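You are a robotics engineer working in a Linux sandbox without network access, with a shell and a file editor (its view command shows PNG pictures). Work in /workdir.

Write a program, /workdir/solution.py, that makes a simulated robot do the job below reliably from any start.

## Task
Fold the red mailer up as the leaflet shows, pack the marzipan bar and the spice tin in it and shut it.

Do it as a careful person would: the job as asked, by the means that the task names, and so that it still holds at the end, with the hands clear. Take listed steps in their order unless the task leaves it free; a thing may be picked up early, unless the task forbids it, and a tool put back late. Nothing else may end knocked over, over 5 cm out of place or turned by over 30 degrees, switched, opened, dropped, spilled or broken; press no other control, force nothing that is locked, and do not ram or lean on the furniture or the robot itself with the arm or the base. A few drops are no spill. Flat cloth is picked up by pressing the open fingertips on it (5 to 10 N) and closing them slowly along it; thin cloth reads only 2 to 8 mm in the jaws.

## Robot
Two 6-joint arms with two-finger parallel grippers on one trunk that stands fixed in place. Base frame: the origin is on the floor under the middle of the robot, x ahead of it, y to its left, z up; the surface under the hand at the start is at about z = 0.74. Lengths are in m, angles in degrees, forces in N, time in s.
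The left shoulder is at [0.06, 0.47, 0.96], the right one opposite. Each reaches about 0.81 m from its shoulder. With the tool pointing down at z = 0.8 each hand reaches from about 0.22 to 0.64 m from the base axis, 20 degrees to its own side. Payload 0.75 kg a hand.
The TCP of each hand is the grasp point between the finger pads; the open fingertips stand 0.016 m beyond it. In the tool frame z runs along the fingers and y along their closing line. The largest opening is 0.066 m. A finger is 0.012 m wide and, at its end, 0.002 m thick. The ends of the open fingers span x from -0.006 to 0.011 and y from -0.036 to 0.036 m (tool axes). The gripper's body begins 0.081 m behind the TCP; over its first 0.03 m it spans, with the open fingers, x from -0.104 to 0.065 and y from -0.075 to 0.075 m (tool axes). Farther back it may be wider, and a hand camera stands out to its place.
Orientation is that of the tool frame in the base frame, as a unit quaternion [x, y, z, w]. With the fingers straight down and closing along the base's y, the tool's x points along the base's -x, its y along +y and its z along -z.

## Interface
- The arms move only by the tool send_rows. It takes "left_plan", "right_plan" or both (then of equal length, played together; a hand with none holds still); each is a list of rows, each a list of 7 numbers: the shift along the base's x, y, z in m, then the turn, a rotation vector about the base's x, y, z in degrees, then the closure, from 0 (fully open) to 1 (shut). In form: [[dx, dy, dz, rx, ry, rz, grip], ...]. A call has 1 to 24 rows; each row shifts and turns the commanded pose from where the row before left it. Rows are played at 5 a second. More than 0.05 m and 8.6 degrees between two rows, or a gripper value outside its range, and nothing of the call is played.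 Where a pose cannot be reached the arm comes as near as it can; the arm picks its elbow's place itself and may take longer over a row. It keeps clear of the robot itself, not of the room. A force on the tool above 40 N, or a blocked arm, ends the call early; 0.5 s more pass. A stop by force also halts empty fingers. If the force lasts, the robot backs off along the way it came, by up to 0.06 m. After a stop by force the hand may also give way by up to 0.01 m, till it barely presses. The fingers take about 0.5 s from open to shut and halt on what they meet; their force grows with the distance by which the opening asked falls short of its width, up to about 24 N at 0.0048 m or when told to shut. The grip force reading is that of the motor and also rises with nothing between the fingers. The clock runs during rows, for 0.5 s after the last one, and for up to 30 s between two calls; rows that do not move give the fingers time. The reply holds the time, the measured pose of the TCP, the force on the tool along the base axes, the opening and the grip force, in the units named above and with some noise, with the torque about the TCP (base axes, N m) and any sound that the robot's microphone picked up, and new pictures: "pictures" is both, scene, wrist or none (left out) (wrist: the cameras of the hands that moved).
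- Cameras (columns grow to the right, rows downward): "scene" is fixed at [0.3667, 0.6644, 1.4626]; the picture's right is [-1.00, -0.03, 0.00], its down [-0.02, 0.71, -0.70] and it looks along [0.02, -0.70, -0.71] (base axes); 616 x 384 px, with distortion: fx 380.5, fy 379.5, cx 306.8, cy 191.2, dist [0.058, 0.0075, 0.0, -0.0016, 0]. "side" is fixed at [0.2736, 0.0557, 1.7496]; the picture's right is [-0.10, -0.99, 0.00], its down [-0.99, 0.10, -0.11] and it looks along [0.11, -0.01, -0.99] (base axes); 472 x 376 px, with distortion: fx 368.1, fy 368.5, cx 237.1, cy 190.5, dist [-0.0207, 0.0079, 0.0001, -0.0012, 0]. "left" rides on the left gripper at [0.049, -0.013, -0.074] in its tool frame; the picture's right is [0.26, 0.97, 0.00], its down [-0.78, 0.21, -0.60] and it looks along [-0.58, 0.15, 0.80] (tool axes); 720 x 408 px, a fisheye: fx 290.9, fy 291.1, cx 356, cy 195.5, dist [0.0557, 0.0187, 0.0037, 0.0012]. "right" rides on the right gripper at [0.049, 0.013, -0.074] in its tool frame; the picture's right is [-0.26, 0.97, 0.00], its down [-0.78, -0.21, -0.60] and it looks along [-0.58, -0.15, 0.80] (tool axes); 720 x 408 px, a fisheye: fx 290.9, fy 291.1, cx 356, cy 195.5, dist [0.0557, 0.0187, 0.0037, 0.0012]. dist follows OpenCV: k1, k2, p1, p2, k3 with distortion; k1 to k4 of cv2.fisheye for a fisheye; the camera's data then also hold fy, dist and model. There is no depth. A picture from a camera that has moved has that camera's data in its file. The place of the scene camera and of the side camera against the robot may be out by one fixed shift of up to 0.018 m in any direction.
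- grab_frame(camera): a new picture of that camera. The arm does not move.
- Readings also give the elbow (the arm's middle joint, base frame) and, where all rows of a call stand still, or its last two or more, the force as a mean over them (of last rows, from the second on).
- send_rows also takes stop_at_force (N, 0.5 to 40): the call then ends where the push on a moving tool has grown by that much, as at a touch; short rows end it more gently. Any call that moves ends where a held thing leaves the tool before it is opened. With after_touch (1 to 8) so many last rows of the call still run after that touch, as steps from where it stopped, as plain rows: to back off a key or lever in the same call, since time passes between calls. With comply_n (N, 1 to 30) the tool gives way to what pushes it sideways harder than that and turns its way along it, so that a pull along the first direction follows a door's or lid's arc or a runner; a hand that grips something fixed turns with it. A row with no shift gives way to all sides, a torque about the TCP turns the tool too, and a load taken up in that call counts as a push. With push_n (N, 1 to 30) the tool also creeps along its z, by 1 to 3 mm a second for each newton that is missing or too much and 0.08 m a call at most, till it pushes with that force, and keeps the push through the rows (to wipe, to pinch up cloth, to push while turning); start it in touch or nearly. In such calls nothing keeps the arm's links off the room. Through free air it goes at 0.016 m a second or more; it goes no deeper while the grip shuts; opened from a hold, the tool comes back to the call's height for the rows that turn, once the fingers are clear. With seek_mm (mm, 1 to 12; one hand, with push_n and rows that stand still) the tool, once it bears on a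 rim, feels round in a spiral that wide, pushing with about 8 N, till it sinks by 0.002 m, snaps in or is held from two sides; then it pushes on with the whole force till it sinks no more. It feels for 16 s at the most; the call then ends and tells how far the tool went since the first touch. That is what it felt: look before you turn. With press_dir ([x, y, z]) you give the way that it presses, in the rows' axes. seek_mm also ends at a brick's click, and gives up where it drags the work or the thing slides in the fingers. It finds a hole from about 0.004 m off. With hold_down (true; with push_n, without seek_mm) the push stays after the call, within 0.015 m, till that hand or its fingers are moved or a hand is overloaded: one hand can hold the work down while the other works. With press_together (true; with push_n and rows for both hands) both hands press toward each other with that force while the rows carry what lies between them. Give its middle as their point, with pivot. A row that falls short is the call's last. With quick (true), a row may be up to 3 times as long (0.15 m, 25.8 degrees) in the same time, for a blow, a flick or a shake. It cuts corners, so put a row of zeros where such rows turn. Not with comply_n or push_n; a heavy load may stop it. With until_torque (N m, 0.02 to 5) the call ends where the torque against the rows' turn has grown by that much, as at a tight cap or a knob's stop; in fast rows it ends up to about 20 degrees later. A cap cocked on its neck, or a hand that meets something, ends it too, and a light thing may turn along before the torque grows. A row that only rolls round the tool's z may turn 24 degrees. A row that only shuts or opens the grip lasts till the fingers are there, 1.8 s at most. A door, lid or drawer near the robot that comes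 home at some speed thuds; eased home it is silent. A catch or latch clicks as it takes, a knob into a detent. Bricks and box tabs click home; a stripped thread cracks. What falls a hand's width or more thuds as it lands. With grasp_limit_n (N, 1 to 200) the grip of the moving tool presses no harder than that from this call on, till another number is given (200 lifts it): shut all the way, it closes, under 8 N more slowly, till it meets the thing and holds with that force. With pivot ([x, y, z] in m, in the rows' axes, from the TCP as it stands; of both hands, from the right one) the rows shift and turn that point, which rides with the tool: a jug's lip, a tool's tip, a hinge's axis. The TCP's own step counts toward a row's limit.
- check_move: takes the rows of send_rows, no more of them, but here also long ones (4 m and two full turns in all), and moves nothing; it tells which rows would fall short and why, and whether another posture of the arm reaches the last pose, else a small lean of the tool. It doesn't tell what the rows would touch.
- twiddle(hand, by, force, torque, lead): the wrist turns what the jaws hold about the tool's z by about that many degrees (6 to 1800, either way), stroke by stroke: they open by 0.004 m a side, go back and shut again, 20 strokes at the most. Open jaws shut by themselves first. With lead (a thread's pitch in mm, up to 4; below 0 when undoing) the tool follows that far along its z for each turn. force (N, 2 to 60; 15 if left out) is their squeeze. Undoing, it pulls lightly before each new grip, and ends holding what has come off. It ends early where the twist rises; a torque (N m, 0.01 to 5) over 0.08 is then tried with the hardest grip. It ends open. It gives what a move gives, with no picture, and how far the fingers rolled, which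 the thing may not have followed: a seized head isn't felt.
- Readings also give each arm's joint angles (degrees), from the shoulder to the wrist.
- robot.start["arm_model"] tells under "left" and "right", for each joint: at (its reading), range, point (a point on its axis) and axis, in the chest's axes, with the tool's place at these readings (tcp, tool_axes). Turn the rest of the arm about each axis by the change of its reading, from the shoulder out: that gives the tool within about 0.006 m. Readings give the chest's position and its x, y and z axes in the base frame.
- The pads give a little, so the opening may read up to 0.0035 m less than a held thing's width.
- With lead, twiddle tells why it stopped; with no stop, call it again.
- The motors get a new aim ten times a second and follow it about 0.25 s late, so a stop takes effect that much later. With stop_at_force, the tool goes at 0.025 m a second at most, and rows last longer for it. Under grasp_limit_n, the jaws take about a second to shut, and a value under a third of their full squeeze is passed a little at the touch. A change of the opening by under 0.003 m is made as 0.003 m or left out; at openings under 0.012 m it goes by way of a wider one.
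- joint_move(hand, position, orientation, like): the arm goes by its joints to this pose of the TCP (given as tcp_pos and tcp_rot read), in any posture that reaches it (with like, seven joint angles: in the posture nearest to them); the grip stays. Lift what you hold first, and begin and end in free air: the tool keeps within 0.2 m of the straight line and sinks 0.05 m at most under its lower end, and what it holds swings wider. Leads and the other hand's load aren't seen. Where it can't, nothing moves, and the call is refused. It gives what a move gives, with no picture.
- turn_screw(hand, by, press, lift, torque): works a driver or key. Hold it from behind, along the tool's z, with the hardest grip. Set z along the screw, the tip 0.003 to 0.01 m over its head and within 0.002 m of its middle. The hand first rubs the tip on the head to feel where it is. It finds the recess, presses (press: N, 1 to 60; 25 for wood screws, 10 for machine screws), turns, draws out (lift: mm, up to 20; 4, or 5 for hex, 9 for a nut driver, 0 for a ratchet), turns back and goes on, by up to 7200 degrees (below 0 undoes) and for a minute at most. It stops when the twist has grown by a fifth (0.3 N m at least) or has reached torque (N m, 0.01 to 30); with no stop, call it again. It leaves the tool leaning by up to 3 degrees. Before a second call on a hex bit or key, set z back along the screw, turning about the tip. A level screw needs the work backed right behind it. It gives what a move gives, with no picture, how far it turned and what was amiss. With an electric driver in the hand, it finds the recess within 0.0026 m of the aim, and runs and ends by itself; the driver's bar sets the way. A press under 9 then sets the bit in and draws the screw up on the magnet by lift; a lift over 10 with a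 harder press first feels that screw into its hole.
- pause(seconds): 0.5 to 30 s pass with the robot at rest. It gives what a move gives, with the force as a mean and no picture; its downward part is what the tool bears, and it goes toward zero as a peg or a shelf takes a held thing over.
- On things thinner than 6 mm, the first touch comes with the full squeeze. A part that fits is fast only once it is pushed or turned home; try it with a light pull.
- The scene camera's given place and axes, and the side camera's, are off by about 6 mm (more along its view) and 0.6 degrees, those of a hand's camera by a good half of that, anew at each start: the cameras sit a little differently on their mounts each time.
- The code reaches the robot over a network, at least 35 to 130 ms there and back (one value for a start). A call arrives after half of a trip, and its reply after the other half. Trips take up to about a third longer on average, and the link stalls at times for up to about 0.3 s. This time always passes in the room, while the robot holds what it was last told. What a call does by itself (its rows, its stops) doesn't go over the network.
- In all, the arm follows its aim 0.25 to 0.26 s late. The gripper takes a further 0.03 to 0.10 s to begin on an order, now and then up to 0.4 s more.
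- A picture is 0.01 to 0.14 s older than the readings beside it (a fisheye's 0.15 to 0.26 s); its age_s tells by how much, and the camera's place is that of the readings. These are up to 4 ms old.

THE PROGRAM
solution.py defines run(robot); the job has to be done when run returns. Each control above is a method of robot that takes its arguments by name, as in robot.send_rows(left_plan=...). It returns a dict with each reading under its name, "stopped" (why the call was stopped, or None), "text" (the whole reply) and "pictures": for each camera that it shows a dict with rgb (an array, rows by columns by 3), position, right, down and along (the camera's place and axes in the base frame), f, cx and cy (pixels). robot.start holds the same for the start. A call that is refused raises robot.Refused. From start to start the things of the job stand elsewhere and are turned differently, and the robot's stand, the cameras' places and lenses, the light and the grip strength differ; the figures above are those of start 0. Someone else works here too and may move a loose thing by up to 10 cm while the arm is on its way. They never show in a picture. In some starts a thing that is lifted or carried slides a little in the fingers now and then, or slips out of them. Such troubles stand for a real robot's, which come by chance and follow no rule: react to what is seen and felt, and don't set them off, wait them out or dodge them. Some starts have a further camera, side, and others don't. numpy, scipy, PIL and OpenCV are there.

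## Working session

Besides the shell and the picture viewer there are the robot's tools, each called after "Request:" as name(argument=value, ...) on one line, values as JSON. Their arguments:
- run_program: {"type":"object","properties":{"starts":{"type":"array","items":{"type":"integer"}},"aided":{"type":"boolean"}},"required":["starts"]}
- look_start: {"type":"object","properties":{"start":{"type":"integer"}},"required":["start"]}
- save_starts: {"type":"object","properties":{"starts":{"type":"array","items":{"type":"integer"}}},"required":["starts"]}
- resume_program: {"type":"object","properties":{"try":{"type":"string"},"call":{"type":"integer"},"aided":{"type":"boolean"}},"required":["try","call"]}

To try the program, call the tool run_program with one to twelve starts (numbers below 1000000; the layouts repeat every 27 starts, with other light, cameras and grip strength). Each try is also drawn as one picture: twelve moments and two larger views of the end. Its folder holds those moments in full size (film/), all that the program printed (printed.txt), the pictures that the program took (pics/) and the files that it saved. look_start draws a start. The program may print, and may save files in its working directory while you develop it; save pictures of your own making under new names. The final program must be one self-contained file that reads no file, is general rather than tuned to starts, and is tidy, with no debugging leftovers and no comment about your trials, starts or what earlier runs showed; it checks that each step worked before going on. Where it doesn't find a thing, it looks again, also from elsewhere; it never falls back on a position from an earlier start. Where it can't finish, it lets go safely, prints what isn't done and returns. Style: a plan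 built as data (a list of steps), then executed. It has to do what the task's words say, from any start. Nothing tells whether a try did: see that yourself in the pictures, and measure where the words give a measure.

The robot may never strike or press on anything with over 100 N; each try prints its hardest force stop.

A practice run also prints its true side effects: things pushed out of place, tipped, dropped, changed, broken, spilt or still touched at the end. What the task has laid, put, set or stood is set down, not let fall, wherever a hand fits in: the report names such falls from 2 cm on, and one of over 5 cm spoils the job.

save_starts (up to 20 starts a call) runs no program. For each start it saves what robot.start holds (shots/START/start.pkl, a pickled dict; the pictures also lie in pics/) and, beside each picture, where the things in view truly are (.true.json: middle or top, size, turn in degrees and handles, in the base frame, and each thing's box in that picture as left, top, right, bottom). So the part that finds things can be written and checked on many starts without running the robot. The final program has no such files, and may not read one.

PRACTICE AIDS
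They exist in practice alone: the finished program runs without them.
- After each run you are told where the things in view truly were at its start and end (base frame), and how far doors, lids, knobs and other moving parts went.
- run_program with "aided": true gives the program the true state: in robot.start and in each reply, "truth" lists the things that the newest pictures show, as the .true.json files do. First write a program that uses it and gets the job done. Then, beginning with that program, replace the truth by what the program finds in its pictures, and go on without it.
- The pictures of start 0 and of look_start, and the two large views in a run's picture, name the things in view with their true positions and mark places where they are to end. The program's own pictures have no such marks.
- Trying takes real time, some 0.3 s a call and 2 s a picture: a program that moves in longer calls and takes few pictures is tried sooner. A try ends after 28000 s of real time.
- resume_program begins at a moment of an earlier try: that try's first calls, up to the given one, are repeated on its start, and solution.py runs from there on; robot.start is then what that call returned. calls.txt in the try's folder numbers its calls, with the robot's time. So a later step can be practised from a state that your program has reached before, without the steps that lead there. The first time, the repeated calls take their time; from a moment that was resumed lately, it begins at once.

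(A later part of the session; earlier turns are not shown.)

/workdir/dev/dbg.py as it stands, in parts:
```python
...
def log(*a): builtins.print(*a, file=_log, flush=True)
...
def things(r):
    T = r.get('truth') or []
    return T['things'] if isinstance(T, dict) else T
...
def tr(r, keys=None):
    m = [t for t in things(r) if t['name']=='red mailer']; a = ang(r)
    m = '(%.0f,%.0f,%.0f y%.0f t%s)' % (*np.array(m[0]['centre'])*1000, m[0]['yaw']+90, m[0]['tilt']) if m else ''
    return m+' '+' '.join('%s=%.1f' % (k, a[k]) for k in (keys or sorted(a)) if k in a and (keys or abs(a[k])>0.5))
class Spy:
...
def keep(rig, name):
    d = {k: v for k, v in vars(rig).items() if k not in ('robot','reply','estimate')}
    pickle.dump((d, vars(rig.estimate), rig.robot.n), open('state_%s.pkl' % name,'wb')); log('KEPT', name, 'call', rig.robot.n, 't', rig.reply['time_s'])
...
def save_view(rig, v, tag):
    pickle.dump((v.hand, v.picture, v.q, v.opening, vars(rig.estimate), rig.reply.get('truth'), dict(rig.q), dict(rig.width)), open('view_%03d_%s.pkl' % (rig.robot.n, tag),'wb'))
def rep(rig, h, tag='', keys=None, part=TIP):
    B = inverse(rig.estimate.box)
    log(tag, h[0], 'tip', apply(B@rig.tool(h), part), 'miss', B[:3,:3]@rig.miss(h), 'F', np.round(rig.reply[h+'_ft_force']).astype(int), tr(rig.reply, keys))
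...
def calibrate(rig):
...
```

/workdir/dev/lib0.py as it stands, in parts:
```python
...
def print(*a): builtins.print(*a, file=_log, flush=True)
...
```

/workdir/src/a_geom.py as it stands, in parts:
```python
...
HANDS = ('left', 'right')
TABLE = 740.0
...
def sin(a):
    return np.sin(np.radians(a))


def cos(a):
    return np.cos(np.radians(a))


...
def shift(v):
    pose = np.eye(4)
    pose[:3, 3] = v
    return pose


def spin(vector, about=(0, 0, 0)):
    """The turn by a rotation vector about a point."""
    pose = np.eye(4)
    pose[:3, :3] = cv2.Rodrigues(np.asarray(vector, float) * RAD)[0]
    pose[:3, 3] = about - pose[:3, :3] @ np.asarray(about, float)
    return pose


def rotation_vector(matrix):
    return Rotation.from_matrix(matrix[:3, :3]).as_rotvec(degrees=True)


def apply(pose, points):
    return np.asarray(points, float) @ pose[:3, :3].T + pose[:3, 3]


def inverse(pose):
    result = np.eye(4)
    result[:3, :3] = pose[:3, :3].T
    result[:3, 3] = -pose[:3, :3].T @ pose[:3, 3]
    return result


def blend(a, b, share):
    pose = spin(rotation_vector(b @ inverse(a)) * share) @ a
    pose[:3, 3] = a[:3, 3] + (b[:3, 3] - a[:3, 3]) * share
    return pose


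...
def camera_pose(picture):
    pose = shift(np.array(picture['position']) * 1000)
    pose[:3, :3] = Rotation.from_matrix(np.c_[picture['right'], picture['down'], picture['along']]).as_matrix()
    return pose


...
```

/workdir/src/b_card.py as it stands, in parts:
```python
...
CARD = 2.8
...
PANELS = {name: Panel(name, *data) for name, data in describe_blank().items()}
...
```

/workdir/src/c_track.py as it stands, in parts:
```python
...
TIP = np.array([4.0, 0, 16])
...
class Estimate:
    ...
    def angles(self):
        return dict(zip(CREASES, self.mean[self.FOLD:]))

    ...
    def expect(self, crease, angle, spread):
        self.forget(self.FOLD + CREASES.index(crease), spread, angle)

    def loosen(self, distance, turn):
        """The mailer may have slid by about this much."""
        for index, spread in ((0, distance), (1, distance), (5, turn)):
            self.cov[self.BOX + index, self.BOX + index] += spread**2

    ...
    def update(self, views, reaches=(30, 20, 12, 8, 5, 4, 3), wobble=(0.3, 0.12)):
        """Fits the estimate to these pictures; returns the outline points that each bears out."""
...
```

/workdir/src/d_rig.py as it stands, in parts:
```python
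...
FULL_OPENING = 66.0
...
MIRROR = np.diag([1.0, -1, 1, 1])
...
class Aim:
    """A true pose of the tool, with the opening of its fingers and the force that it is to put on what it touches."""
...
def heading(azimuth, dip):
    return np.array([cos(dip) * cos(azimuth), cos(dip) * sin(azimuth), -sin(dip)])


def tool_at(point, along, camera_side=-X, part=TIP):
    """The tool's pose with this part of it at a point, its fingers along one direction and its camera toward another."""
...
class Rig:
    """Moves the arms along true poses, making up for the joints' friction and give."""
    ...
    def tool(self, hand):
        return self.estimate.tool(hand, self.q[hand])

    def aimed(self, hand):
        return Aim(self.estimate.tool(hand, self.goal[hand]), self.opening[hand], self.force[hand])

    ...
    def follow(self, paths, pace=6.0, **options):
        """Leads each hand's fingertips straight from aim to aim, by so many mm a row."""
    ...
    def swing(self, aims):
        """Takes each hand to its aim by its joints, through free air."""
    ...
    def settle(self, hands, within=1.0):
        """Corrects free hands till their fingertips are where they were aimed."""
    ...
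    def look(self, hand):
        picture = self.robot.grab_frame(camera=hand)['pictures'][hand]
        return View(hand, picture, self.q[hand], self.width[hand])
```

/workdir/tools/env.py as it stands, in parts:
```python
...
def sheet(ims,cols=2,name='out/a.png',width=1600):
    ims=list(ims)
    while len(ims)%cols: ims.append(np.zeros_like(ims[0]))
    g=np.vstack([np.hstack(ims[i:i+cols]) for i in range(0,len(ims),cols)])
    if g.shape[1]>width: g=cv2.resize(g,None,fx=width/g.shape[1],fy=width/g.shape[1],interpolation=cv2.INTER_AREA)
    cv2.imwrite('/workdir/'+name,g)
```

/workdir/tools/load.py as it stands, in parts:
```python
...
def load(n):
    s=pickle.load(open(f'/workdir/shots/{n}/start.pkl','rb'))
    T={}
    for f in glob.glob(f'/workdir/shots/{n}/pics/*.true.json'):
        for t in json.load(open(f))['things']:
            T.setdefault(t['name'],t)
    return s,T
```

```bash
cd /workdir && cat dev/dbg.py dev/x1.py tools/mk.sh tools/env.py tools/check.py tools/v.sh /tmp/w.py
```

```text
# ======================= development only
import pickle, builtins, base64, zlib, time
np.set_printoptions(precision=1, suppress=True, linewidth=200)
_log = open('log.txt','w')
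def log(*a): builtins.print(*a, file=_log, flush=True)
SHORT = {'front wall':'F','back wall':'B','lid':'lid','tuck flap':'tuck'}
for _a in ('left','right'):
    for _b,_c in (('front ear','fe'),('back ear','be'),('outer wall','o'),('wall top','t'),('inner wall','i'),('lid wing','w')): SHORT[_a+' '+_b]=_a[0].upper()+_c
def things(r):
    T = r.get('truth') or []
    return T['things'] if isinstance(T, dict) else T
def ang(r): return {SHORT[t['name'][11:]]:t['now'] for t in things(r) if 'now' in t}
def tr(r, keys=None):
    m = [t for t in things(r) if t['name']=='red mailer']; a = ang(r)
    m = '(%.0f,%.0f,%.0f y%.0f t%s)' % (*np.array(m[0]['centre'])*1000, m[0]['yaw']+90, m[0]['tilt']) if m else ''
    return m+' '+' '.join('%s=%.1f' % (k, a[k]) for k in (keys or sorted(a)) if k in a and (keys or abs(a[k])>0.5))
class Spy:
    def __init__(s, robot): s.r = robot; s.start = robot.start; s.Refused = robot.Refused; s.n = 0; s.rig = None; s.hist = []
    def __getattr__(s, k):
        def f(**a):
            s.n += 1; r = getattr(s.r, k)(**a)
            for l in r.get('text','').split('\n'):
                if not l.startswith(('left_','right_','time_s','chest','left joints','right joints')) and k != 'grab_frame' and l: log('   TEXT', l[:200])
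            if s.rig and 'left_tcp_pos' in r:
                s.hist.append((s.n, {h: (s.rig.sent[h], s.rig.goal[h], s.rig.force[h], s.rig.trend[h].copy(), s.rig.bias[h]) for h in HANDS}, {k: v for k, v in r.items() if k not in ('pictures','text')})); pickle.dump(s.hist, open('hist.pkl','wb'))
            return r
        return f
def keep(rig, name):
    d = {k: v for k, v in vars(rig).items() if k not in ('robot','reply','estimate')}
    pickle.dump((d, vars(rig.estimate), rig.robot.n), open('state_%s.pkl' % name,'wb')); log('KEPT', name, 'call', rig.robot.n, 't', rig.reply['time_s'])
def restore(rig, blob):
    d, e, n = pickle.loads(zlib.decompress(base64.b64decode(blob)))
    vars(rig).update(d); rig.estimate = Estimate(e['mounts']); vars(rig.estimate).update(e); rig.robot.n = n; rig.robot.rig = rig
def save_view(rig, v, tag):
    pickle.dump((v.hand, v.picture, v.q, v.opening, vars(rig.estimate), rig.reply.get('truth'), dict(rig.q), dict(rig.width)), open('view_%03d_%s.pkl' % (rig.robot.n, tag),'wb'))
def rep(rig, h, tag='', keys=None, part=TIP):
    B = inverse(rig.estimate.box)
    log(tag, h[0], 'tip', apply(B@rig.tool(h), part), 'miss', B[:3,:3]@rig.miss(h), 'F', np.round(rig.reply[h+'_ft_force']).astype(int), tr(rig.reply, keys))
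def sided(h, pose): return pose if h == 'left' else MIRROR@pose@MIRROR
def calibrate(rig):
    rig.robot.rig = rig
    s = rig.robot.start
    mounts = {h: inverse(read_pose(s,h))@camera_pose(s['pictures'][h]) for h in HANDS}
    E = rig.estimate = Estimate(mounts); V = []
    m = [t for t in things(s) if t['name']=='red mailer'][0]
    E.mean[E.BOX:E.BOX+2] = np.array(m['centre'][:2])*1000; E.mean[E.BOX+5] = m['yaw']+90
    for p, d, c in (((270,130,900),(-60,80),(-1,0,0)), ((300,170,830),(-90,35),(-1,0,0)), ((350,150,830),(-150,70),(-0.3,1,0)), ((350,130,830),(-10,70),(-1,-0.5,0))):
        rig.swing({h: Aim(sided(h, tool_at(p, heading(*d), c)), 66) for h in HANDS})
        log('miss', *[rig.miss(h) for h in HANDS])
        V += [rig.look(h) for h in HANDS]
    for h in HANDS:
        f = [find_mount(v, mounts[h]) for v in V if v.hand == h]; mounts[h] = shift(np.median([x[0] for x in f], 0))@mounts[h]
    res = E.update(V, reaches=(40,30,20,12,8,5,4,3,3))
    log([len(r[2]) for r in res], [round(float(np.median(abs(r[2]))),2) for r in res], E.mean[E.BOX:E.FOLD], tr(s))
    for v in V: save_view(rig, v, 'cal%d' % V.index(v))
    keep(rig, 'cal')
def run(robot):
    rig = Rig(Spy(robot)); calibrate(rig); E = rig.estimate; B = E.box
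    m = [t for t in things(robot.start) if t['name']=='red mailer'][0]
    x0, hy, r0, key, dip, push = {318:(83,95,50.6,'Lbe',35,8), 353:(83,95,50.6,'Lbe',50,8), 335:(188,87,52.2,'Lw',35,6)}[round(m['centre'][0]*1000)]
    keys = [key,'B','lid']; low = np.array([4,33,16.]); W = lambda f: B[:3,:3]@np.array(f,float)
    hold = lambda z, f=0: Aim(B@tool_at([30,-10,z], heading(90,70)), 0, (0,0,-f))
    lift = lambda y, z, f=(0,0,0), d=dip: Aim(B@tool_at([x0,y,z], heading(-90,d), part=low), 66, W(f))
    rig.swing({'right': hold(50), 'left': lift(hy+r0+8, 50)})
    rig.follow({'right': [hold(8)], 'left': [lift(hy+r0+3, 7)]}, pace=10); rep(rig,'left','near',keys,low); rep(rig,'right','near',keys)
    rig.settle(HANDS); rep(rig,'left','settled',keys,low); rep(rig,'right','settled',keys)
    save_view(rig, rig.look('left'), 'near')
    rig.follow({'right': [hold(2.8), hold(2.8,12)], 'left': [lift(hy+r0+2, 1.5), lift(hy+r0+2, 1.5,(0,0,-3))]}, pace=3); rep(rig,'left','down',keys,low); rep(rig,'right','down',keys)
    z0 = apply(inverse(B)@rig.tool('left'), low)[2]
    rig.follow({'left': [lift(hy+r0, z0,(0,-push,-1))]*2}, pace=1); rep(rig,'left','push',keys,low)
    def arc(a, r, f, d=dip): return lift(hy+r*cos(a), z0+r*sin(a), (0,-f*cos(a),-f*sin(a)), d)
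    r = apply(inverse(B)@rig.tool('left'), low)[1]-hy
    for a in (5,10,15,20,25,30,35,40,45):
        rig.follow({'left': [arc(a-5,r,push), arc(a,r,push)]}, pace=3); rep(rig,'left','arc%d'%a,keys,low)
    save_view(rig, rig.look('left'), 'up')
    for a in (30,):
        rig.follow({'left': [arc(a,r,3)]}, pace=3); rep(rig,'left','back%d'%a,keys,low)
    rig.follow({'left': [arc(30,r+12,0)]}, pace=3); rep(rig,'left','off',keys,low)
    rig.follow({'left': [lift(hy+r0+10, z0+8), lift(hy+r0+6, z0+5.0)]}, pace=4); rig.settle(['left']); rig.follow({'left': [lift(hy+r0+3, z0+0.5)]}, pace=2); rep(rig,'left','low',keys,low)
    save_view(rig, rig.look('left'), 'low'); keep(rig,'low')
    rig.follow({'left': [lift(hy+r0-10, z0+0.7)]}, pace=3); rep(rig,'left','under',keys,low)
    rr = 38; pt = lambda a, f=0: lift(hy+rr*cos(a)+1.4*sin(a), 1.4+rr*sin(a)-1.4*cos(a), d=min(dip+max(a-60,0)*0.4,70))
    last = 10
    for a in (50,70,90,110,130,150,170):
        rig.follow({'left': [pt(b) for b in np.arange(last, a+1, 10)]}, pace=6); rep(rig,'left','fold%d'%a,keys,low)
        last = max(a-60,10); rig.follow({'left': [pt(b) for b in np.arange(a, last-1, -10)]}, pace=6); rep(rig,'left','   rest',keys,low)
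    keep(rig,'end')
cd /workdir; cat src/[a-y]_*.py dev/dbg.py "$@" > solution.py; python3 -m py_compile solution.py
import sys, glob, pickle, time, json
sys.path.insert(0,'/workdir/tools')
for _f in sorted(glob.glob('/workdir/src/[a-y]_*.py')): exec(compile(open(_f).read(),_f,'exec'))
from load import load
np.set_printoptions(precision=2, suppress=True, linewidth=200)
def draw(E, view, eye=None, res=None, all_edges=False):
    im=view.picture['rgb'][...,::-1].copy(); eye=E.camera(view) if eye is None else eye
    if all_edges:
        for n,p in fold_up(E.angles).items():
            for u in E.pixels(view,eye,apply(E.box@p,PANELS[n].rim+Z*1.4)): cv2.circle(im,(int(round(u[0])),int(round(u[1]))),0,(255,255,255),-1)
    for u in E.outline(view,eye)[1]: cv2.circle(im,(int(round(u[0])),int(round(u[1]))),1,(0,255,255),-1)
    if res:
        for u,n,g in zip(*res[:3]): cv2.line(im,tuple(np.round(u).astype(int).tolist()),tuple(np.round(u+n*g*10).astype(int).tolist()),(0,255,0),1)
    return im[::-1,::-1].copy()
def sheet(ims,cols=2,name='out/a.png',width=1600):
    ims=list(ims)
    while len(ims)%cols: ims.append(np.zeros_like(ims[0]))
    g=np.vstack([np.hstack(ims[i:i+cols]) for i in range(0,len(ims),cols)])
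    if g.shape[1]>width: g=cv2.resize(g,None,fx=width/g.shape[1],fy=width/g.shape[1],interpolation=cv2.INTER_AREA)
    cv2.imwrite('/workdir/'+name,g)
exec(open('/workdir/tools/env.py').read())
from scipy.spatial import cKDTree
def hull(lo, hi, step):
    """lo/hi: (z, x0, x1, y0, y1) -> surface points, faces"""
    P=[]; n=max(2,int(abs(hi[0]-lo[0])/step)+1)
    for i,t in enumerate(np.linspace(0,1,n)):
        z,x0,x1,y0,y1=np.array(lo)*(1-t)+np.array(hi)*t
        xs=np.linspace(x0,x1,max(2,int(abs(x1-x0)/step)+1)); ys=np.linspace(y0,y1,max(2,int(abs(y1-y0)/step)+1))
        P+=[(x,y,z) for a,x in enumerate(xs) for b,y in enumerate(ys) if i in (0,n-1) or a in (0,len(xs)-1) or b in (0,len(ys)-1)]
    c=lambda s:[(s[1],s[3],s[0]),(s[2],s[3],s[0]),(s[2],s[4],s[0]),(s[1],s[4],s[0])]
    A,B=c(lo),c(hi)
    return np.array(P), np.array([A,B]+[[A[i],A[(i+1)%4],B[(i+1)%4],B[i]] for i in range(4)],float)
_H={}
def hand_parts(hand,w):
    key=(hand,round(w))
    if key not in _H:
        cy=-13 if hand=='left' else 13; w=w/2; D={}
        for s,n in ((1,'+'),(-1,'-')):
            D['tip'+n]=hull((16,-1,9.3,s*w,s*(w+1.5)),(6,-5,11,s*(w+.5),s*(w+5.5)),2)
            D['fing'+n]=hull((6,-5,11,s*(w+.5),s*(w+5.5)),(-55,-30,25,s*(w+4),s*(w+27)),3)
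            D['base'+n]=hull((-55,-30,25,s*(w+4),s*(w+27)),(-81,-25,25,s*(w+4),s*(w+30)),4)
        D['rail']=hull((-81,-30,30,-75,75),(-120,-30,30,-75,75),4); D['eye']=hull((-70,30,65,cy-16,cy+16),(-105,30,65,cy-16,cy+16),4)
        D['d405']=hull((-85,-104,-55,-21,21),(-140,-104,-30,-21,21),4); D['wrist']=hull((-120,-35,35,-35,35),(-225,-35,35,-35,35),6)
        _H[key]=D
    return _H[key]
def gaps(box,angles,aims,extra={}):
    poses={n:inverse(box@p) for n,p in fold_up(angles).items()}; out={}; W={}
    for h,a in aims.items():
        W[h]={k:apply(a.pose,v[0]) for k,v in hand_parts(h,a.opening).items()}
        q=backward(h,a.pose); pts=forward(h,q)[2]; d=unit(pts[3]-pts[2]); e1=unit(np.cross(d,Z)); e2=np.cross(d,e1)
        W[h]['arm']=np.array([pts[3]-d*t+28*(e1*cos(b)+e2*sin(b)) for t in range(0,300,15) for b in range(0,360,45)])
        for k,P in W[h].items():
            out[h[0],k,'table']=P[:,2].min()-TABLE; out[h[0],k,'platform']=np.maximum(P[:,0]-203,P[:,2]-832).min()
            L=apply(inverse(extra.get('leaflet',shift([650,0,740]))),P); out[h[0],k,'leaflet']=np.max([-(L[:,0]*cos(20)-L[:,2]*sin(20)),abs(L[:,1])-170,L[:,2]-240],0).min()
            for n,p in PANELS.items(): out[h[0],k,n]=(apply(poses[n],P)@p.normals.T-p.limits).max(1).min()
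    if len(W)==2: out['hands','','']=cKDTree(np.vstack(list(W['left'].values()))).query(np.vstack(list(W['right'].values()))[::3])[0].min()-15
    return out
def short(n): return ''.join(w[0].upper() if w in HANDS else w[:2] for w in n.split()) if ' ' in n else n
def report(tag,box,angles,aims,limit=5,extra={}):
    g=gaps(box,angles,aims,extra); s=tag
    for h,a in aims.items():
        d=np.linalg.norm(a.pose[:3,3]-WRIST*a.pose[:3,2]-SHOULDER[h]); q=backward(h,a.pose)
        s+=' | %s %d%s %s'%(h[0],d,'!!' if d>590 or q[4]<12 or q[4]>120 or abs(q[5])>168 or abs(q[3])>168 or q[1]>79 else '',' '.join('%d'%x for x in q[[1,3,4,5]]))
    print(s,'|',' '.join('%s:%s/%s=%d'%(k[0],k[1],short(k[2]),round(v+15*(k[0]=='hands'))) for k,v in g.items() if v<limit and not k[1].startswith('tip')))
def render(box,angles,aims,az=-140,el=30,scale=1.15,size=(400,330),tag=''):
    F=[]
    for n,p in fold_up(angles).items(): F.append((apply(box@p,np.c_[PANELS[n].corners,np.full(len(PANELS[n].corners),1.4)]),(70,70,220)))
    for h,a in aims.items():
        for k,v in hand_parts(h,a.opening).items(): F+=[(apply(a.pose,f),(90,200,90) if k=='eye' else (200,160,100) if h=='left' else (150,150,150)) for f in v[1]]
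    look=-heading(az,-el); r=unit(np.cross(look,Z)); d=np.cross(look,r); c=apply(box,[0,0,70]); im=np.full((size[1],size[0],3),255,np.uint8); zb=np.full(im.shape[:2],1e9)
    yy,xx=np.mgrid[:size[1],:size[0]]; scale*=0.7
    for P,col in F:
        U=np.c_[(P-c)@r*scale+size[0]/2,(P-c)@d*scale+size[1]/2]; m=np.zeros(zb.shape,np.uint8); I=np.round(U).astype(np.int32); cv2.fillPoly(m,[I],1); cv2.polylines(m,[I],True,2)
        k=np.linalg.lstsq(np.c_[U,np.ones(len(U))],(P-c)@look,rcond=None)[0]; z=np.clip(k[0]*xx+k[1]*yy+k[2],((P-c)@look).min(),((P-c)@look).max()); v=(m>0)&(z<zb+0.3)
        n=unit(np.cross(P[1]-P[0],P[2]-P[1])); im[v]=np.array(col)*(0.6+0.4*abs(n@unit([.3,.5,.8]))); im[v&(m==2)]=0; zb[v]=z[v]
    cv2.putText(im,tag,(4,16),0,0.5,(0,0,0),1); return im
def sided(h,pose): return pose if h=='left' else MIRROR@pose@MIRROR
def posed(point,az,dip,roll,part=TIP): return tool_at(point,heading(az,dip),spin(heading(az,dip)*roll)[:3,:3]@heading(az,dip+90),part)
# usage: v.sh cam skip cols  -> out/a.png of last run
cd /workdir; d=$(ls -d runs/* | tail -1)
python3 - "$d" "$@" <<'P'
import cv2,numpy as np,glob,sys
d,cam,skip,cols=sys.argv[1],sys.argv[2],int(sys.argv[3]),int(sys.argv[4])
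f=sorted(x for x in glob.glob(d+'/pics/*.png') if any(x.endswith(c+'.png') for c in cam.split(',')))[skip:]
ims=[]
for x in f:
    im=cv2.imread(x)
    if im.shape[1]==720: im=im[::-1,::-1]
    o=np.zeros((408,720,3),np.uint8); o[:im.shape[0],:im.shape[1]]=im[:408,:720]
    cv2.putText(o,x.split('/')[-1][:-4],(5,20),0,0.6,(0,255,255),2); ims.append(o)
while len(ims)%cols: ims.append(np.zeros_like(ims[0]))
g=np.vstack([np.hstack(ims[i:i+cols]) for i in range(0,len(ims),cols)])
if g.shape[1]>1600: g=cv2.resize(g,None,fx=1600/g.shape[1],fy=1600/g.shape[1],interpolation=cv2.INTER_AREA)
cv2.imwrite('out/a.png',g)
P
exec(open('/workdir/tools/check.py').read())
low=np.array([4,33,16.])
def back(b,r,y,phi,gam):
    u=np.array([cos(b),0,sin(b)]); n=np.array([sin(b),0,-cos(b)]); s=cos(gam)*(cos(phi)*Y+sin(phi)*n)+sin(gam)*u
    return tool_at(np.array([56.5,y,1.4])+r*u+1.4*n,-s,-u,low)
K=[(3,88,72,-38,0),(20,84,70,-30,5),(45,78,70,-15,12),(70,64,70,3,18),(90,55,70,22,22),(110,52,70,40,22),(130,52,70,55,20),(146,52,70,65,15)]
ims=[]
for x,y,yaw in ((345,0,0),(330,-30,35)):
  B=shift([x,y,740])@spin(Z*yaw)
  for k in K:
    A={'left':Aim(B@back(*k),66),'right':Aim(B@sided('right',posed([-25,110,2.8],-100,45,-90)),0)}; ang={'back':k[0],'left wing':max(8,-k[3])}
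    report(str(k[0]),B,ang,A)
    if yaw==0: ims.append(render(B,ang,A,az=150,tag=str(k[0])))
sheet(ims,4)
```

View /workdir/start0/pics/000_scene.png

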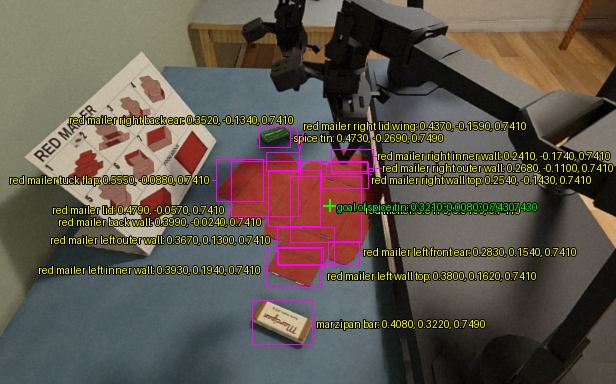

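View /workdir/start0/pics/000_side.png

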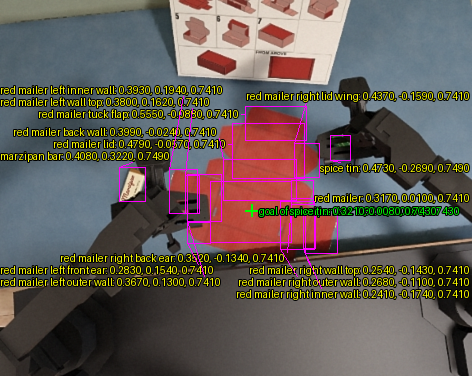

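```bash
cd /workdir && ls runs out pics start0 && cat tools/load.py && python3 -c "
import json;print(json.dumps(json.load(open(__import__('glob').glob('shots/5/pics/*side*.true.json')[0])))[:3000])"
```

```text
out:
a.png
avg.png
err.pkl
fits.pkl
fits2.pkl
half.pkl
pts.pkl
scenes0.png
scenes1.png
scenes2.png
sides.png

pics:

runs:
003_start0
004_start2
005_start2
006_start5
007_start5
008_start20
008_start5
008_start6
009_start20
009_start5
010_start5
011_start20
011_start5
011_start6
012_start20
012_start5
012_start6
013_start20
013_start5
013_start6

start0:
pics
import pickle, json, glob, numpy as np
def load(n):
    s=pickle.load(open(f'/workdir/shots/{n}/start.pkl','rb'))
    T={}
    for f in glob.glob(f'/workdir/shots/{n}/pics/*.true.json'):
        for t in json.load(open(f))['things']:
            T.setdefault(t['name'],t)
    return s,T
{"time_s": 0.0, "things": [{"name": "red mailer", "centre": [0.318, -0.026, 0.741], "size": [0.196, 0.113, 0.003], "yaw": -97.0, "tilt": 0, "foot_top_z": [0.74, 0.743], "box": [191, 220, 269, 315]}, {"name": "marzipan bar", "centre": [0.429, 0.366, 0.749], "size": [0.11, 0.045, 0.018], "yaw": -18.0, "tilt": 0, "foot_top_z": [0.74, 0.758]}, {"name": "red mailer inside", "top": [0.322, -0.026, 0.743], "size": [0.152, 0.086], "yaw": -97.0}, {"name": "spice tin", "centre": [0.493, -0.297, 0.749], "size": [0.086, 0.053, 0.018], "yaw": 163.0, "tilt": 0, "foot_top_z": [0.74, 0.758], "box": [345, 293, 389, 328]}, {"name": "red mailer left wall top", "centre": [0.337, 0.138, 0.741], "moves": "turns", "axis": [0.99, -0.12, 0.0], "pivot": [0.337, 0.134, 0.741], "now": 0.0, "shut_open": [90.0, 0.0], "box": [178, 198, 217, 221]}, {"name": "red mailer left outer wall", "centre": [0.333, 0.103, 0.741], "moves": "turns", "axis": [0.99, -0.12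, 0.0], "pivot": [0.329, 0.072, 0.741], "now": -0.0, "shut_open": [90.0, 0.0], "box": [178, 199, 231, 243]}, {"name": "red mailer left inner wall", "centre": [0.341, 0.172, 0.741], "handles": [[0.344, 0.195, 0.741]], "moves": "turns", "axis": [0.99, -0.12, 0.0], "pivot": [0.338, 0.141, 0.741], "now": 0.0, "shut_open": [90.0, 0.0], "box": [168, 186, 215, 219]}, {"name": "red mailer left front ear", "centre": [0.246, 0.104, 0.741], "handles": [[0.252, 0.123, 0.741]], "moves": "turns", "axis": [0.99, -0.12, 0.0], "pivot": [0.241, 0.079, 0.741], "now": -0.0, "shut_open": [90.0, 0.0], "box": [165, 228, 190, 257]}, {"name": "red mailer left back ear", "centre": [0.418, 0.083, 0.741], "handles": [[0.416, 0.103, 0.741]], "moves": "turns", "axis": [0.99, -0.12, 0.0], "pivot": [0.417, 0.058, 0.741], "now": 0.0, "shut_open": [90.0, 0.0], "box": [223, 195, 253, 220]}, {"name": "red mailer front wall", "centre": [0.231, -0.015, 0.741], "moves": "turns", "axis": [0.12, 0.99, 0.0], "pivot": [0.262, -0.019, 0.741], "now": 0.0, "shut_open": [90.0, 0.0], "box": [169, 244, 232, 329]}, {"name": "red mailer back wall", "centre": [0.405, -0.036, 0.741], "moves": "turns", "axis": [-0.12, -0.99, 0.0], "pivot": [0.374, -0.032, 0.741], "now": -0.0, "shut_open": [90.0, 0.0], "box": [231, 208, 275, 249]}, {"name": "red mailer left lid wing", "centre": [0.504, 0.063, 0.741], "handles": [[0.518, 0.084, 0.741]], "moves": "turns", "axis": [0.99, -0.12, 0.0], "pivot": [0.5, 0.04, 0.741], "now": 0.0, "shut_open": [90.0, 0.0], "box": [254, 178, 289, 210]}, {"name": "red mailer right outer wall", "centre": [0.302, -0.155, 0.741], "moves": "turns", "axis": [-0.99, 0.12, 0.0], "pivot": [0.306, -0.123, 0.741], "now": -0.0, "shut_open": [90.0, 0.0], "box": [233, 291, 274, 341]}, {"name": "red mailer right wall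 top", "centre": [0.298, -0.189, 0.741], "moves": "turns", "axis": [-0.99, 0.12, 0.0], "pivot": [0.298, -0.186, 0.741], "now": 0.0, "shut_open": [90.0, 0.0], "box": [249, 334, 257, 343]}, {"name": "red mailer right inner wall", "centre": [0.294, -0.223, 0.741]
```

View /workdir/out/sides.png

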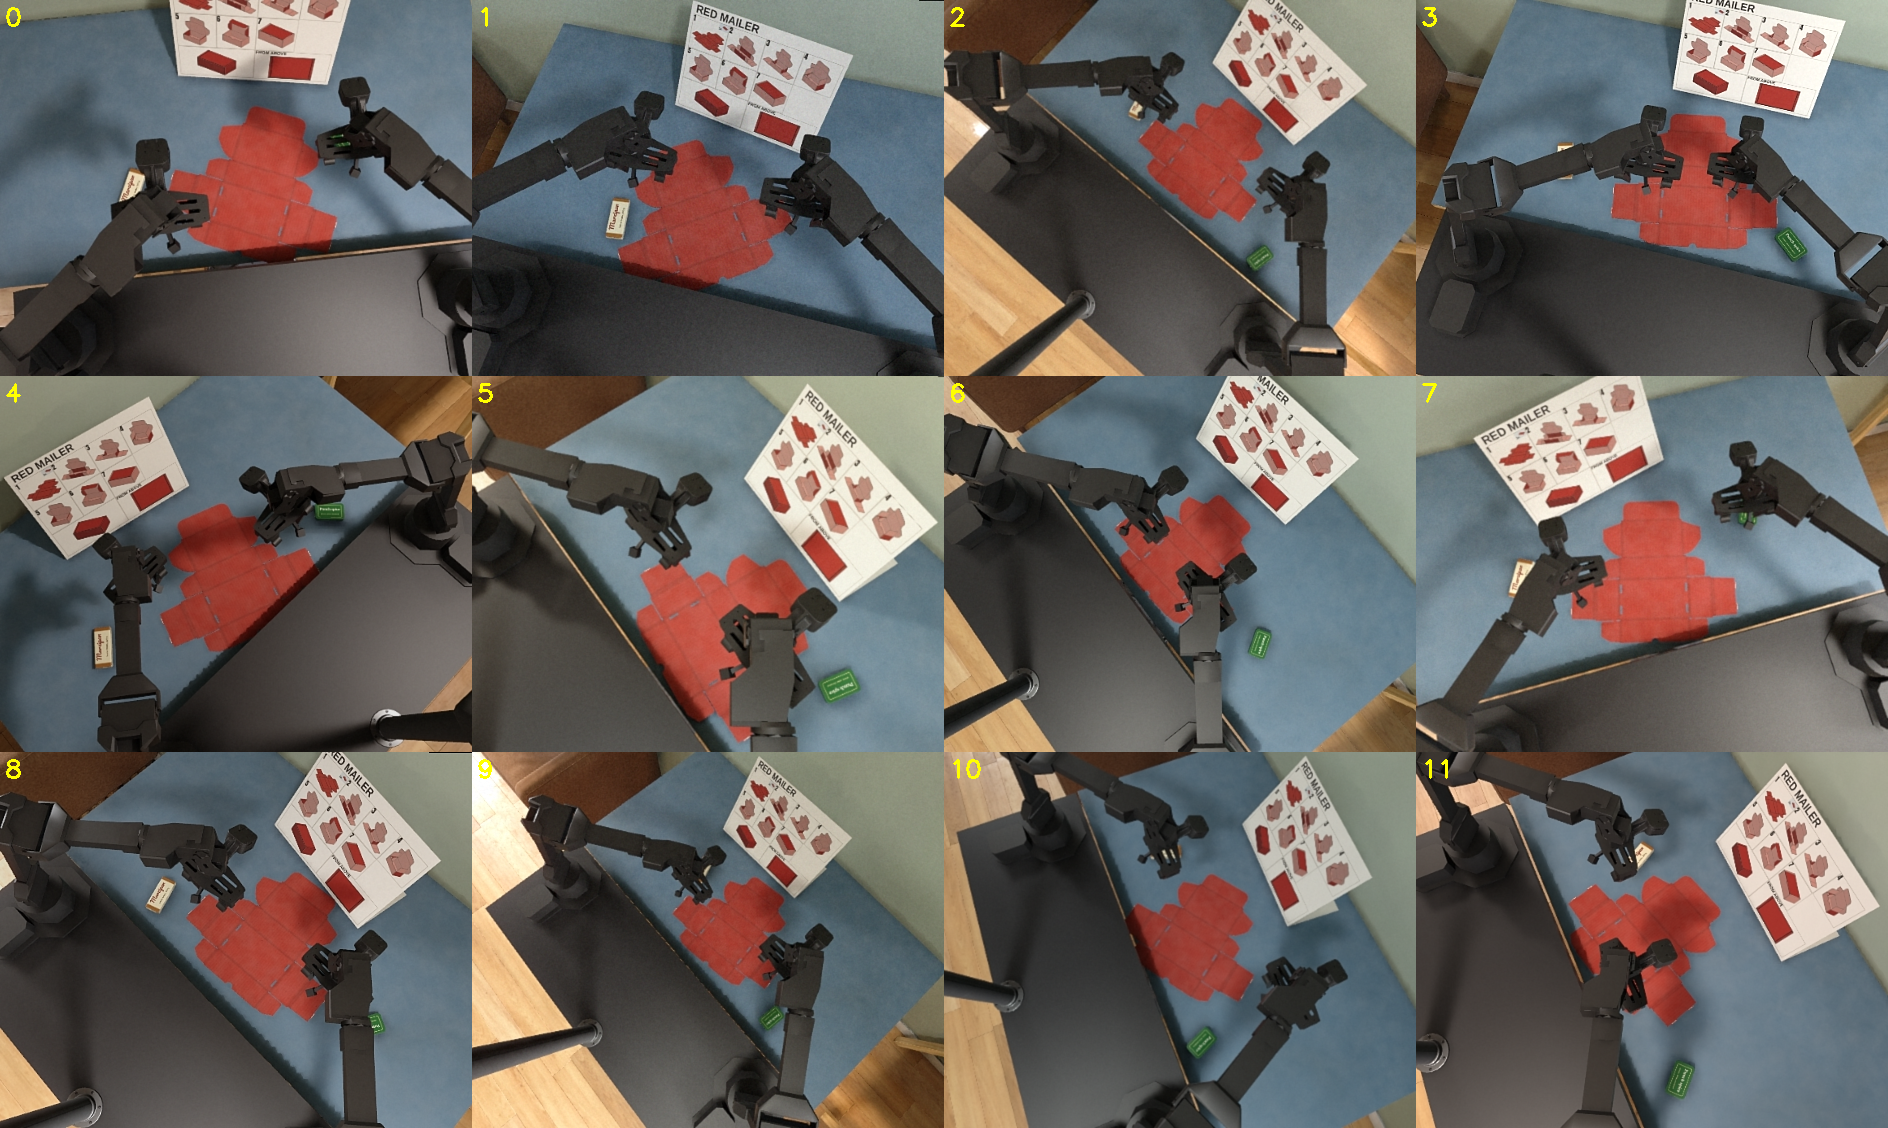

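```bash
cd /workdir && python3 - <<'P'
exec(open('tools/env.py').read())
for n in range(27):
    s,T=load(n)
    f=lambda k:(*np.round(np.array(T[k]['centre'][:2])*1000).astype(int).tolist(),round(T[k]['yaw'])) if k in T else None
    m=f('red mailer'); yaw=m[2]+90
    tuck=apply(shift([m[0],m[1],0])@spin(Z*yaw),np.c_[PANELS['tuck'].corners,np.zeros(12)])[:,0].max()
    print(n,m[:2],yaw,'tuck %d'%tuck,f('marzipan bar'),f('spice tin'),[k for k in T if not k.startswith(('red mailer','marz','spice'))])
P
```

```text
0 (317, 10) -22 tuck 605 (408, 322, -23) (473, -269, -147) []
1 (327, 60) 33 tuck 602 (321, 303, 7) (476, -290, -137) []
2 (359, -1) 1 tuck 645 (412, 305, 13) (264, -357, 166) []
3 (352, -29) 10 tuck 643 (394, 363, 15) (302, -307, -133) []
4 (294, 8) -18 tuck 585 (450, 382, -37) (297, -356, -135) []
5 (318, -26) -7 tuck 608 (429, 366, -18) (493, -297, 163) []
6 (335, 11) 6 tuck 625 (344, 320, -40) (406, -344, -148) []
7 (325, 12) -13 tuck 617 (474, 358, -26) (499, -320, 155) []
8 (368, -14) 4 tuck 657 (297, 315, 19) (440, -371, 150) []
9 (357, -50) 9 tuck 648 (481, 229, 23) (288, -376, 177) []
10 (327, -44) 35 tuck 599 (398, 317, -20) (261, -329, -158) []
11 (333, 57) 14 tuck 625 (473, 313, 29) (312, -311, -137) []
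12 (358, 29) -36 tuck 628 (436, 365, -14) (416, -275, -154) []
13 (301, -14) -15 tuck 593 (452, 330, -2) (315, -372, -132) []
14 (346, 20) 32 tuck 623 (318, 303, 18) (349, -389, -175) []
15 (325, -26) 17 tuck 616 (407, 351, -23) (480, -256, -130) []
16 (300, -29) -2 tuck 587 (499, 222, -10) (425, -377, -168) []
17 (338, 22) -28 tuck 620 (302, 323, -22) (471, -230, -178) []
18 (303, 17) -20 tuck 593 (460, 365, 30) (329, -312, -165) []
19 (322, 50) 9 tuck 613 (379, 379, -18) (380, -367, -171) []
20 (353, 16) -4 tuck 642 (400, 388, -38) (433, -270, -153) []
21 (318, 35) -3 tuck 606 (519, 273, 11) (440, -331, 166) []
22 (340, 1) 33 tuck 615 (338, 316, -46) (447, -291, -159) []
23 (310, -29) 10 tuck 601 (450, 364, 29) (486, -340, 171) []
24 (298, -27) -9 tuck 589 (441, 357, 18) (348, -334, -141) []
25 (363, 3) 27 tuck 646 (491, 295, -37) (363, -292, -152) []
26 (323, 55) -25 tuck 609 (284, 278, 22) (494, -297, 164) []
```

```bash
cd /workdir && python3 - <<'P'
exec(open('tools/env.py').read())
ims=[]
for n in range(27):
    s,T=load(n); p=s['pictures']['side']
    xs=np.arange(900,140,-3.); ys=np.arange(450,-450,-3.)
    P=np.stack([*np.meshgrid(xs,ys,indexing='ij'),np.full((len(xs),len(ys)),740.)],-1)
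    C=apply(inverse(camera_pose(p)),P.reshape(-1,3))
    u=cv2.projectPoints(C,np.zeros(3),np.zeros(3),np.array([[p['f'],0,p['cx']],[0,p['fy'],p['cy']],[0,0,1]]),np.array(p['dist']))[0].reshape(len(xs),len(ys),2).astype(np.float32)
    im=cv2.remap(p['rgb'][...,::-1].copy(),u[...,0],u[...,1],cv2.INTER_LINEAR)
    for x in (200,650,700): cv2.line(im,(0,int((900-x)/3)),(400,int((900-x)/3)),(0,255,255),1)
    cv2.putText(im,str(n),(3,16),0,0.6,(0,255,255),2); ims.append(im)
sheet(ims[:24],6,width=1800)
P
```

```text
(no output)
```

View /workdir/out/a.png

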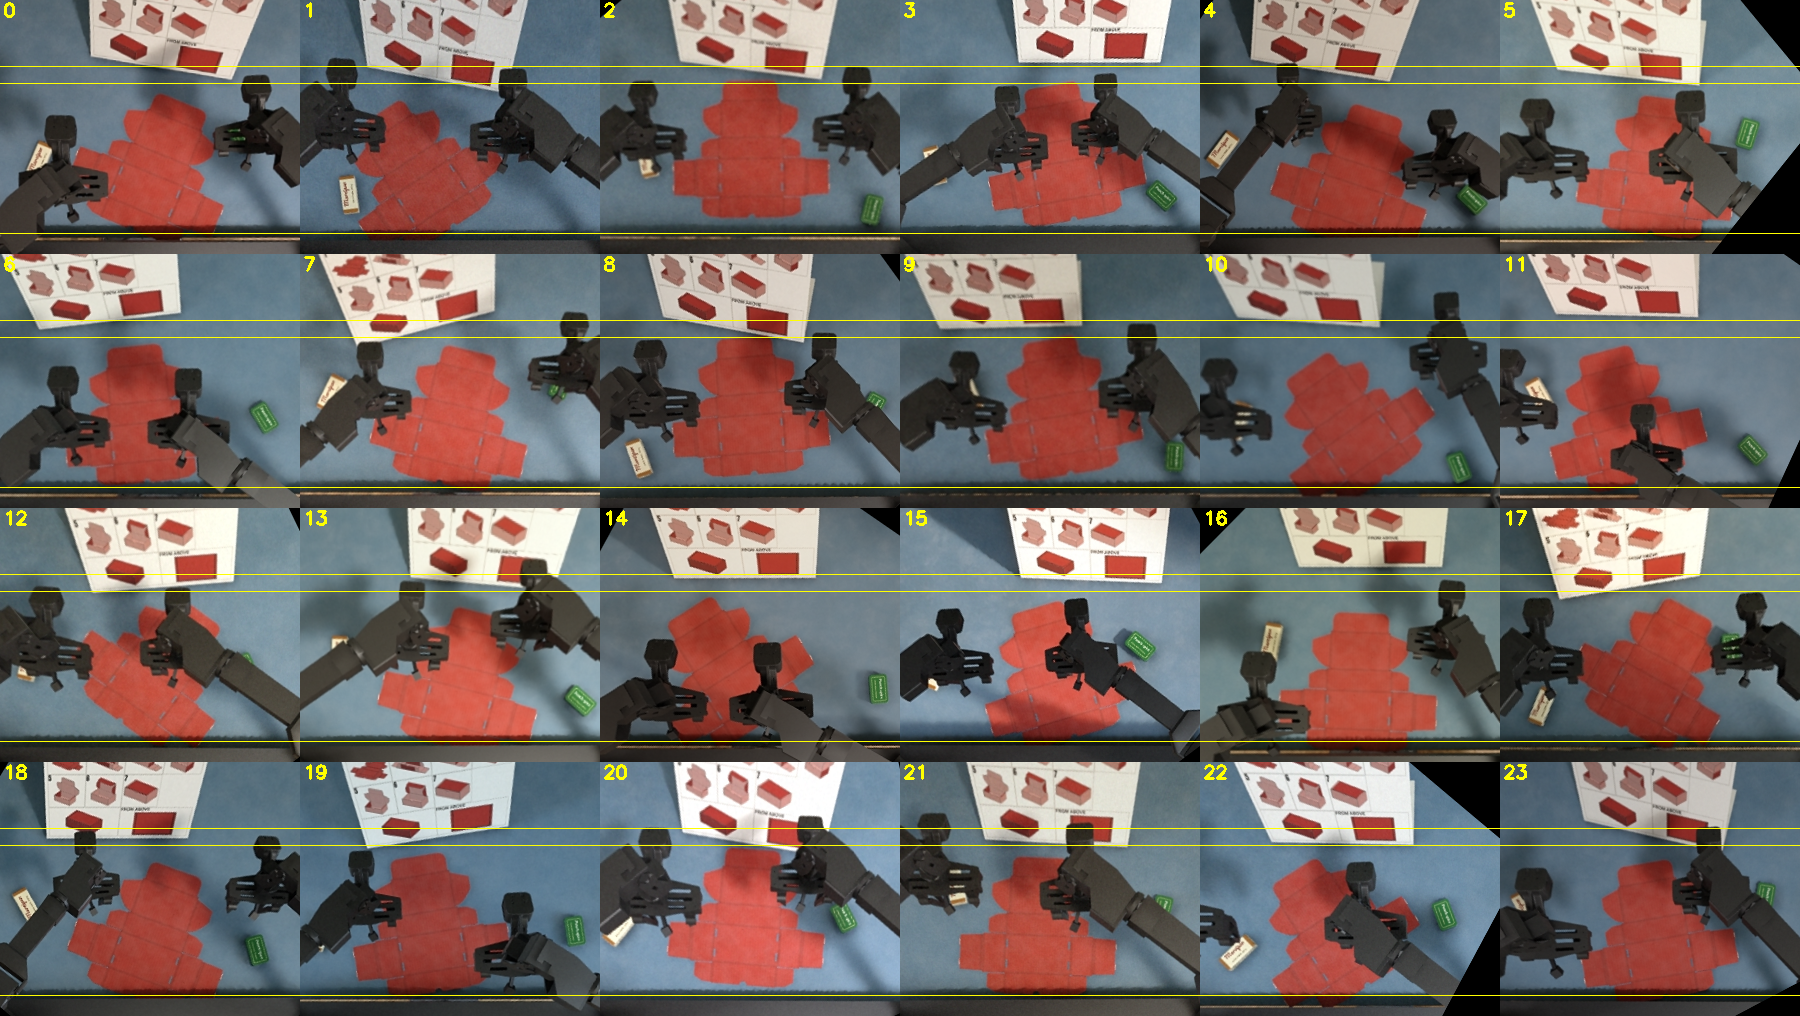

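```bash
cd /workdir
cat > src/e_work.py <<'E'


# ---------------------------------------------------------------- working on the mailer
# Poses and forces are written for the left hand, in the mailer's axes; the right hand takes their mirror image.

LOWER = np.array([4.0, FULL_OPENING / 2, 16])


def other(hand):
    return HANDS[1 - HANDS.index(hand)]


def stance(point, azimuth, dip, roll=-90, part=TIP):
    """The tool's pose by its fingers' heading; at roll 0 its camera is underneath, at -90 to its right."""
    along = heading(azimuth, dip)
    return tool_at(point, along, apply(spin(along * roll), heading(azimuth, dip + 90)), part)


def aim_in(frame, hand, pose, opening=0, force=(0, 0, 0)):
    if hand == 'right':
        pose, force = MIRROR @ pose @ MIRROR, MIRROR[:3, :3] @ force
    return Aim(frame @ pose, opening, frame[:3, :3] @ force)


def moved(aim, by, force=(0, 0, 0)):
    return Aim(shift(by) @ aim.pose, aim.opening, force)
E
cat > dev/x3.py <<'E'
def watch(rig, tag, spread=None):
    E = rig.estimate; V = [rig.look(h) for h in HANDS]
    for v in V: save_view(rig, v, tag+v.hand[0])
    res = E.update(V); log('WATCH', tag, [len(r[2]) for r in res], E.mean[E.BOX:E.FOLD], {k: round(float(v)) for k, v in E.angles.items() if abs(v) > 2}, tr(rig.reply))
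def drag(rig, goal, press):
    E = rig.estimate; B = E.box; c = B[:3,3]
    down = {h: aim_in(shift(c), h, stance([40,85,CARD], -70, 55)) for h in HANDS}
    rig.swing({h: moved(a, 40*Z) for h, a in down.items()})
    rig.follow({h: [moved(a, 5*Z), a, moved(a, 0*Z, -press*Z)] for h, a in down.items()}, pace=8)
    for h in HANDS: rep(rig, h, 'pressed')
    tips = {h: apply(inverse(B)@down[h].pose, TIP) for h in HANDS}
    for s in (0.25, 0.5, 0.75, 1):
        rig.follow({h: [moved(down[h], apply(blend(B, goal, s), tips[h])-apply(B, tips[h]), -press*Z)] for h in HANDS}, pace=5)
        for h in HANDS: rep(rig, h, 'drag')
    rig.follow({h: [moved(rig.aimed(h), 0*Z), moved(rig.aimed(h), 40*Z)] for h in HANDS}, pace=10)
    E.mean[E.BOX:E.BOX+2] = goal[:2,3]; E.mean[E.BOX+5] = rotation_vector(goal)[2]; E.loosen(8, 3)
    rig.swing({h: aim_in(goal, h, stance([0,170,90], -90, 70, 180), 66) for h in HANDS}); watch(rig, 'dragged')
def run(robot):
    rig = Rig(Spy(robot)); calibrate(rig); E = rig.estimate
    m = [t for t in things(robot.start) if t['name']=='red mailer'][0]
    press, top = {318:(4,100), 353:(7,115), 298:(2.5,90)}[round(m['centre'][0]*1000)]
    drag(rig, shift([335,0,TABLE]), press); keep(rig, 'A')
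    B = E.box; L = lambda *a: aim_in(B, 'left', *a); R = lambda *a: aim_in(B, 'right', *a); keys = ['B','lid','Lw','Lbe','Ro','F']
    hold = R(stance([175,10,CARD], -60, 60))
    lift = lambda y, z, f=(0,0,0), x=186: L(stance([x,y,z], -90, 35, part=LOWER), 66, f)
    hy, r0, push = 87, 52.2, 6
    rig.swing({'right': moved(hold, 45*Z), 'left': lift(hy+r0+8, 50)})
    rig.follow({'right': [moved(hold, 5*Z)], 'left': [lift(hy+r0+3, 7)]}, pace=10); rig.settle(['left'])
    rig.follow({'right': [hold, moved(hold, 0*Z, -10*Z)], 'left': [lift(hy+r0+2, 1.5), lift(hy+r0+2, 1.5,(0,0,-3))]}, pace=3); rep(rig,'left','down',keys,LOWER); rep(rig,'right','down',keys)
    z0 = apply(inverse(B)@rig.tool('left'), LOWER)[2]
    rig.follow({'left': [lift(hy+r0, z0,(0,-push,-1))]*2}, pace=1); rep(rig,'left','push',keys,LOWER)
    arc = lambda a, r, f: lift(hy+r*cos(a), z0+r*sin(a), (0,-f*cos(a),-f*sin(a)))
    r = apply(inverse(B)@rig.tool('left'), LOWER)[1]-hy
    rig.follow({'left': [arc(a,r,push) for a in range(0,46,5)]}, pace=3); rep(rig,'left','arc',keys,LOWER)
    rig.follow({'left': [arc(30,r,3), arc(30,r+12,0), lift(hy+r0+10, z0+8), lift(hy+r0+6, z0+5.0)]}, pace=4); rep(rig,'left','off',keys,LOWER)
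    hold2 = R(stance([15,25,CARD], -75, 50))
    rig.follow({'right': [moved(hold, 0*Z), moved(hold, 25*Z), moved(hold2, 25*Z), moved(hold2, 5*Z), hold2, moved(hold2, 0*Z, -12*Z)]}, pace=12); rig.settle(['left'])
    rig.follow({'left': [lift(hy+r0+3, z0+0.5), lift(hy+r0-12, z0+1)]}, pace=3); rep(rig,'left','under',keys,LOWER); rep(rig,'right','hold',keys); keep(rig, 'under')
    def back(b,r,y,phi,gam):
        u=np.array([cos(b),0,sin(b)]); n=np.array([sin(b),0,-cos(b)]); s=cos(gam)*(cos(phi)*Y+sin(phi)*n)+sin(gam)*u
        return L(tool_at(np.array([56.5,y,1.4])+r*u+1.4*n,-s,-u,LOWER), 66)
    K = [(3,125,108,-35,0),(8,110,85,-32,0),(20,88,70,-25,5),(45,75,70,-12,12),(70,62,68,3,18),(90,55,65,18,22),(top,54,65,18+(top-90)*0.8,22)]
    for k in K:
        rig.follow({'left': [back(*k)]}, pace=5); rep(rig,'left',str(k),keys,LOWER)
        if k[0] in (20, 70): rig.robot.grab_frame(camera='scene')
    rig.robot.grab_frame(camera='scene')
    rig.follow({'left': [back(*K[5]), back(*K[4]), back(40,70,70,-5,12), back(40,70,160,-5,12)]}, pace=8); rep(rig,'left','rest',keys,LOWER)
    rig.follow({'right': [moved(hold2, 0*Z), moved(hold2, 40*Z)]}, pace=12)
    E.expect('back', top/2, 10); E.expect('lid', 3, 5); E.expect('left wing', 12, 8); E.expect('left back ear', 0, 3); E.loosen(2,1)
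    rig.swing({h: aim_in(B, h, stance([0,200,110], -90, 70, 180), 66) for h in HANDS}); watch(rig, 'half'); keep(rig, 'half')
E
sh tools/mk.sh dev/x3.py
```

```text
(no output)
```

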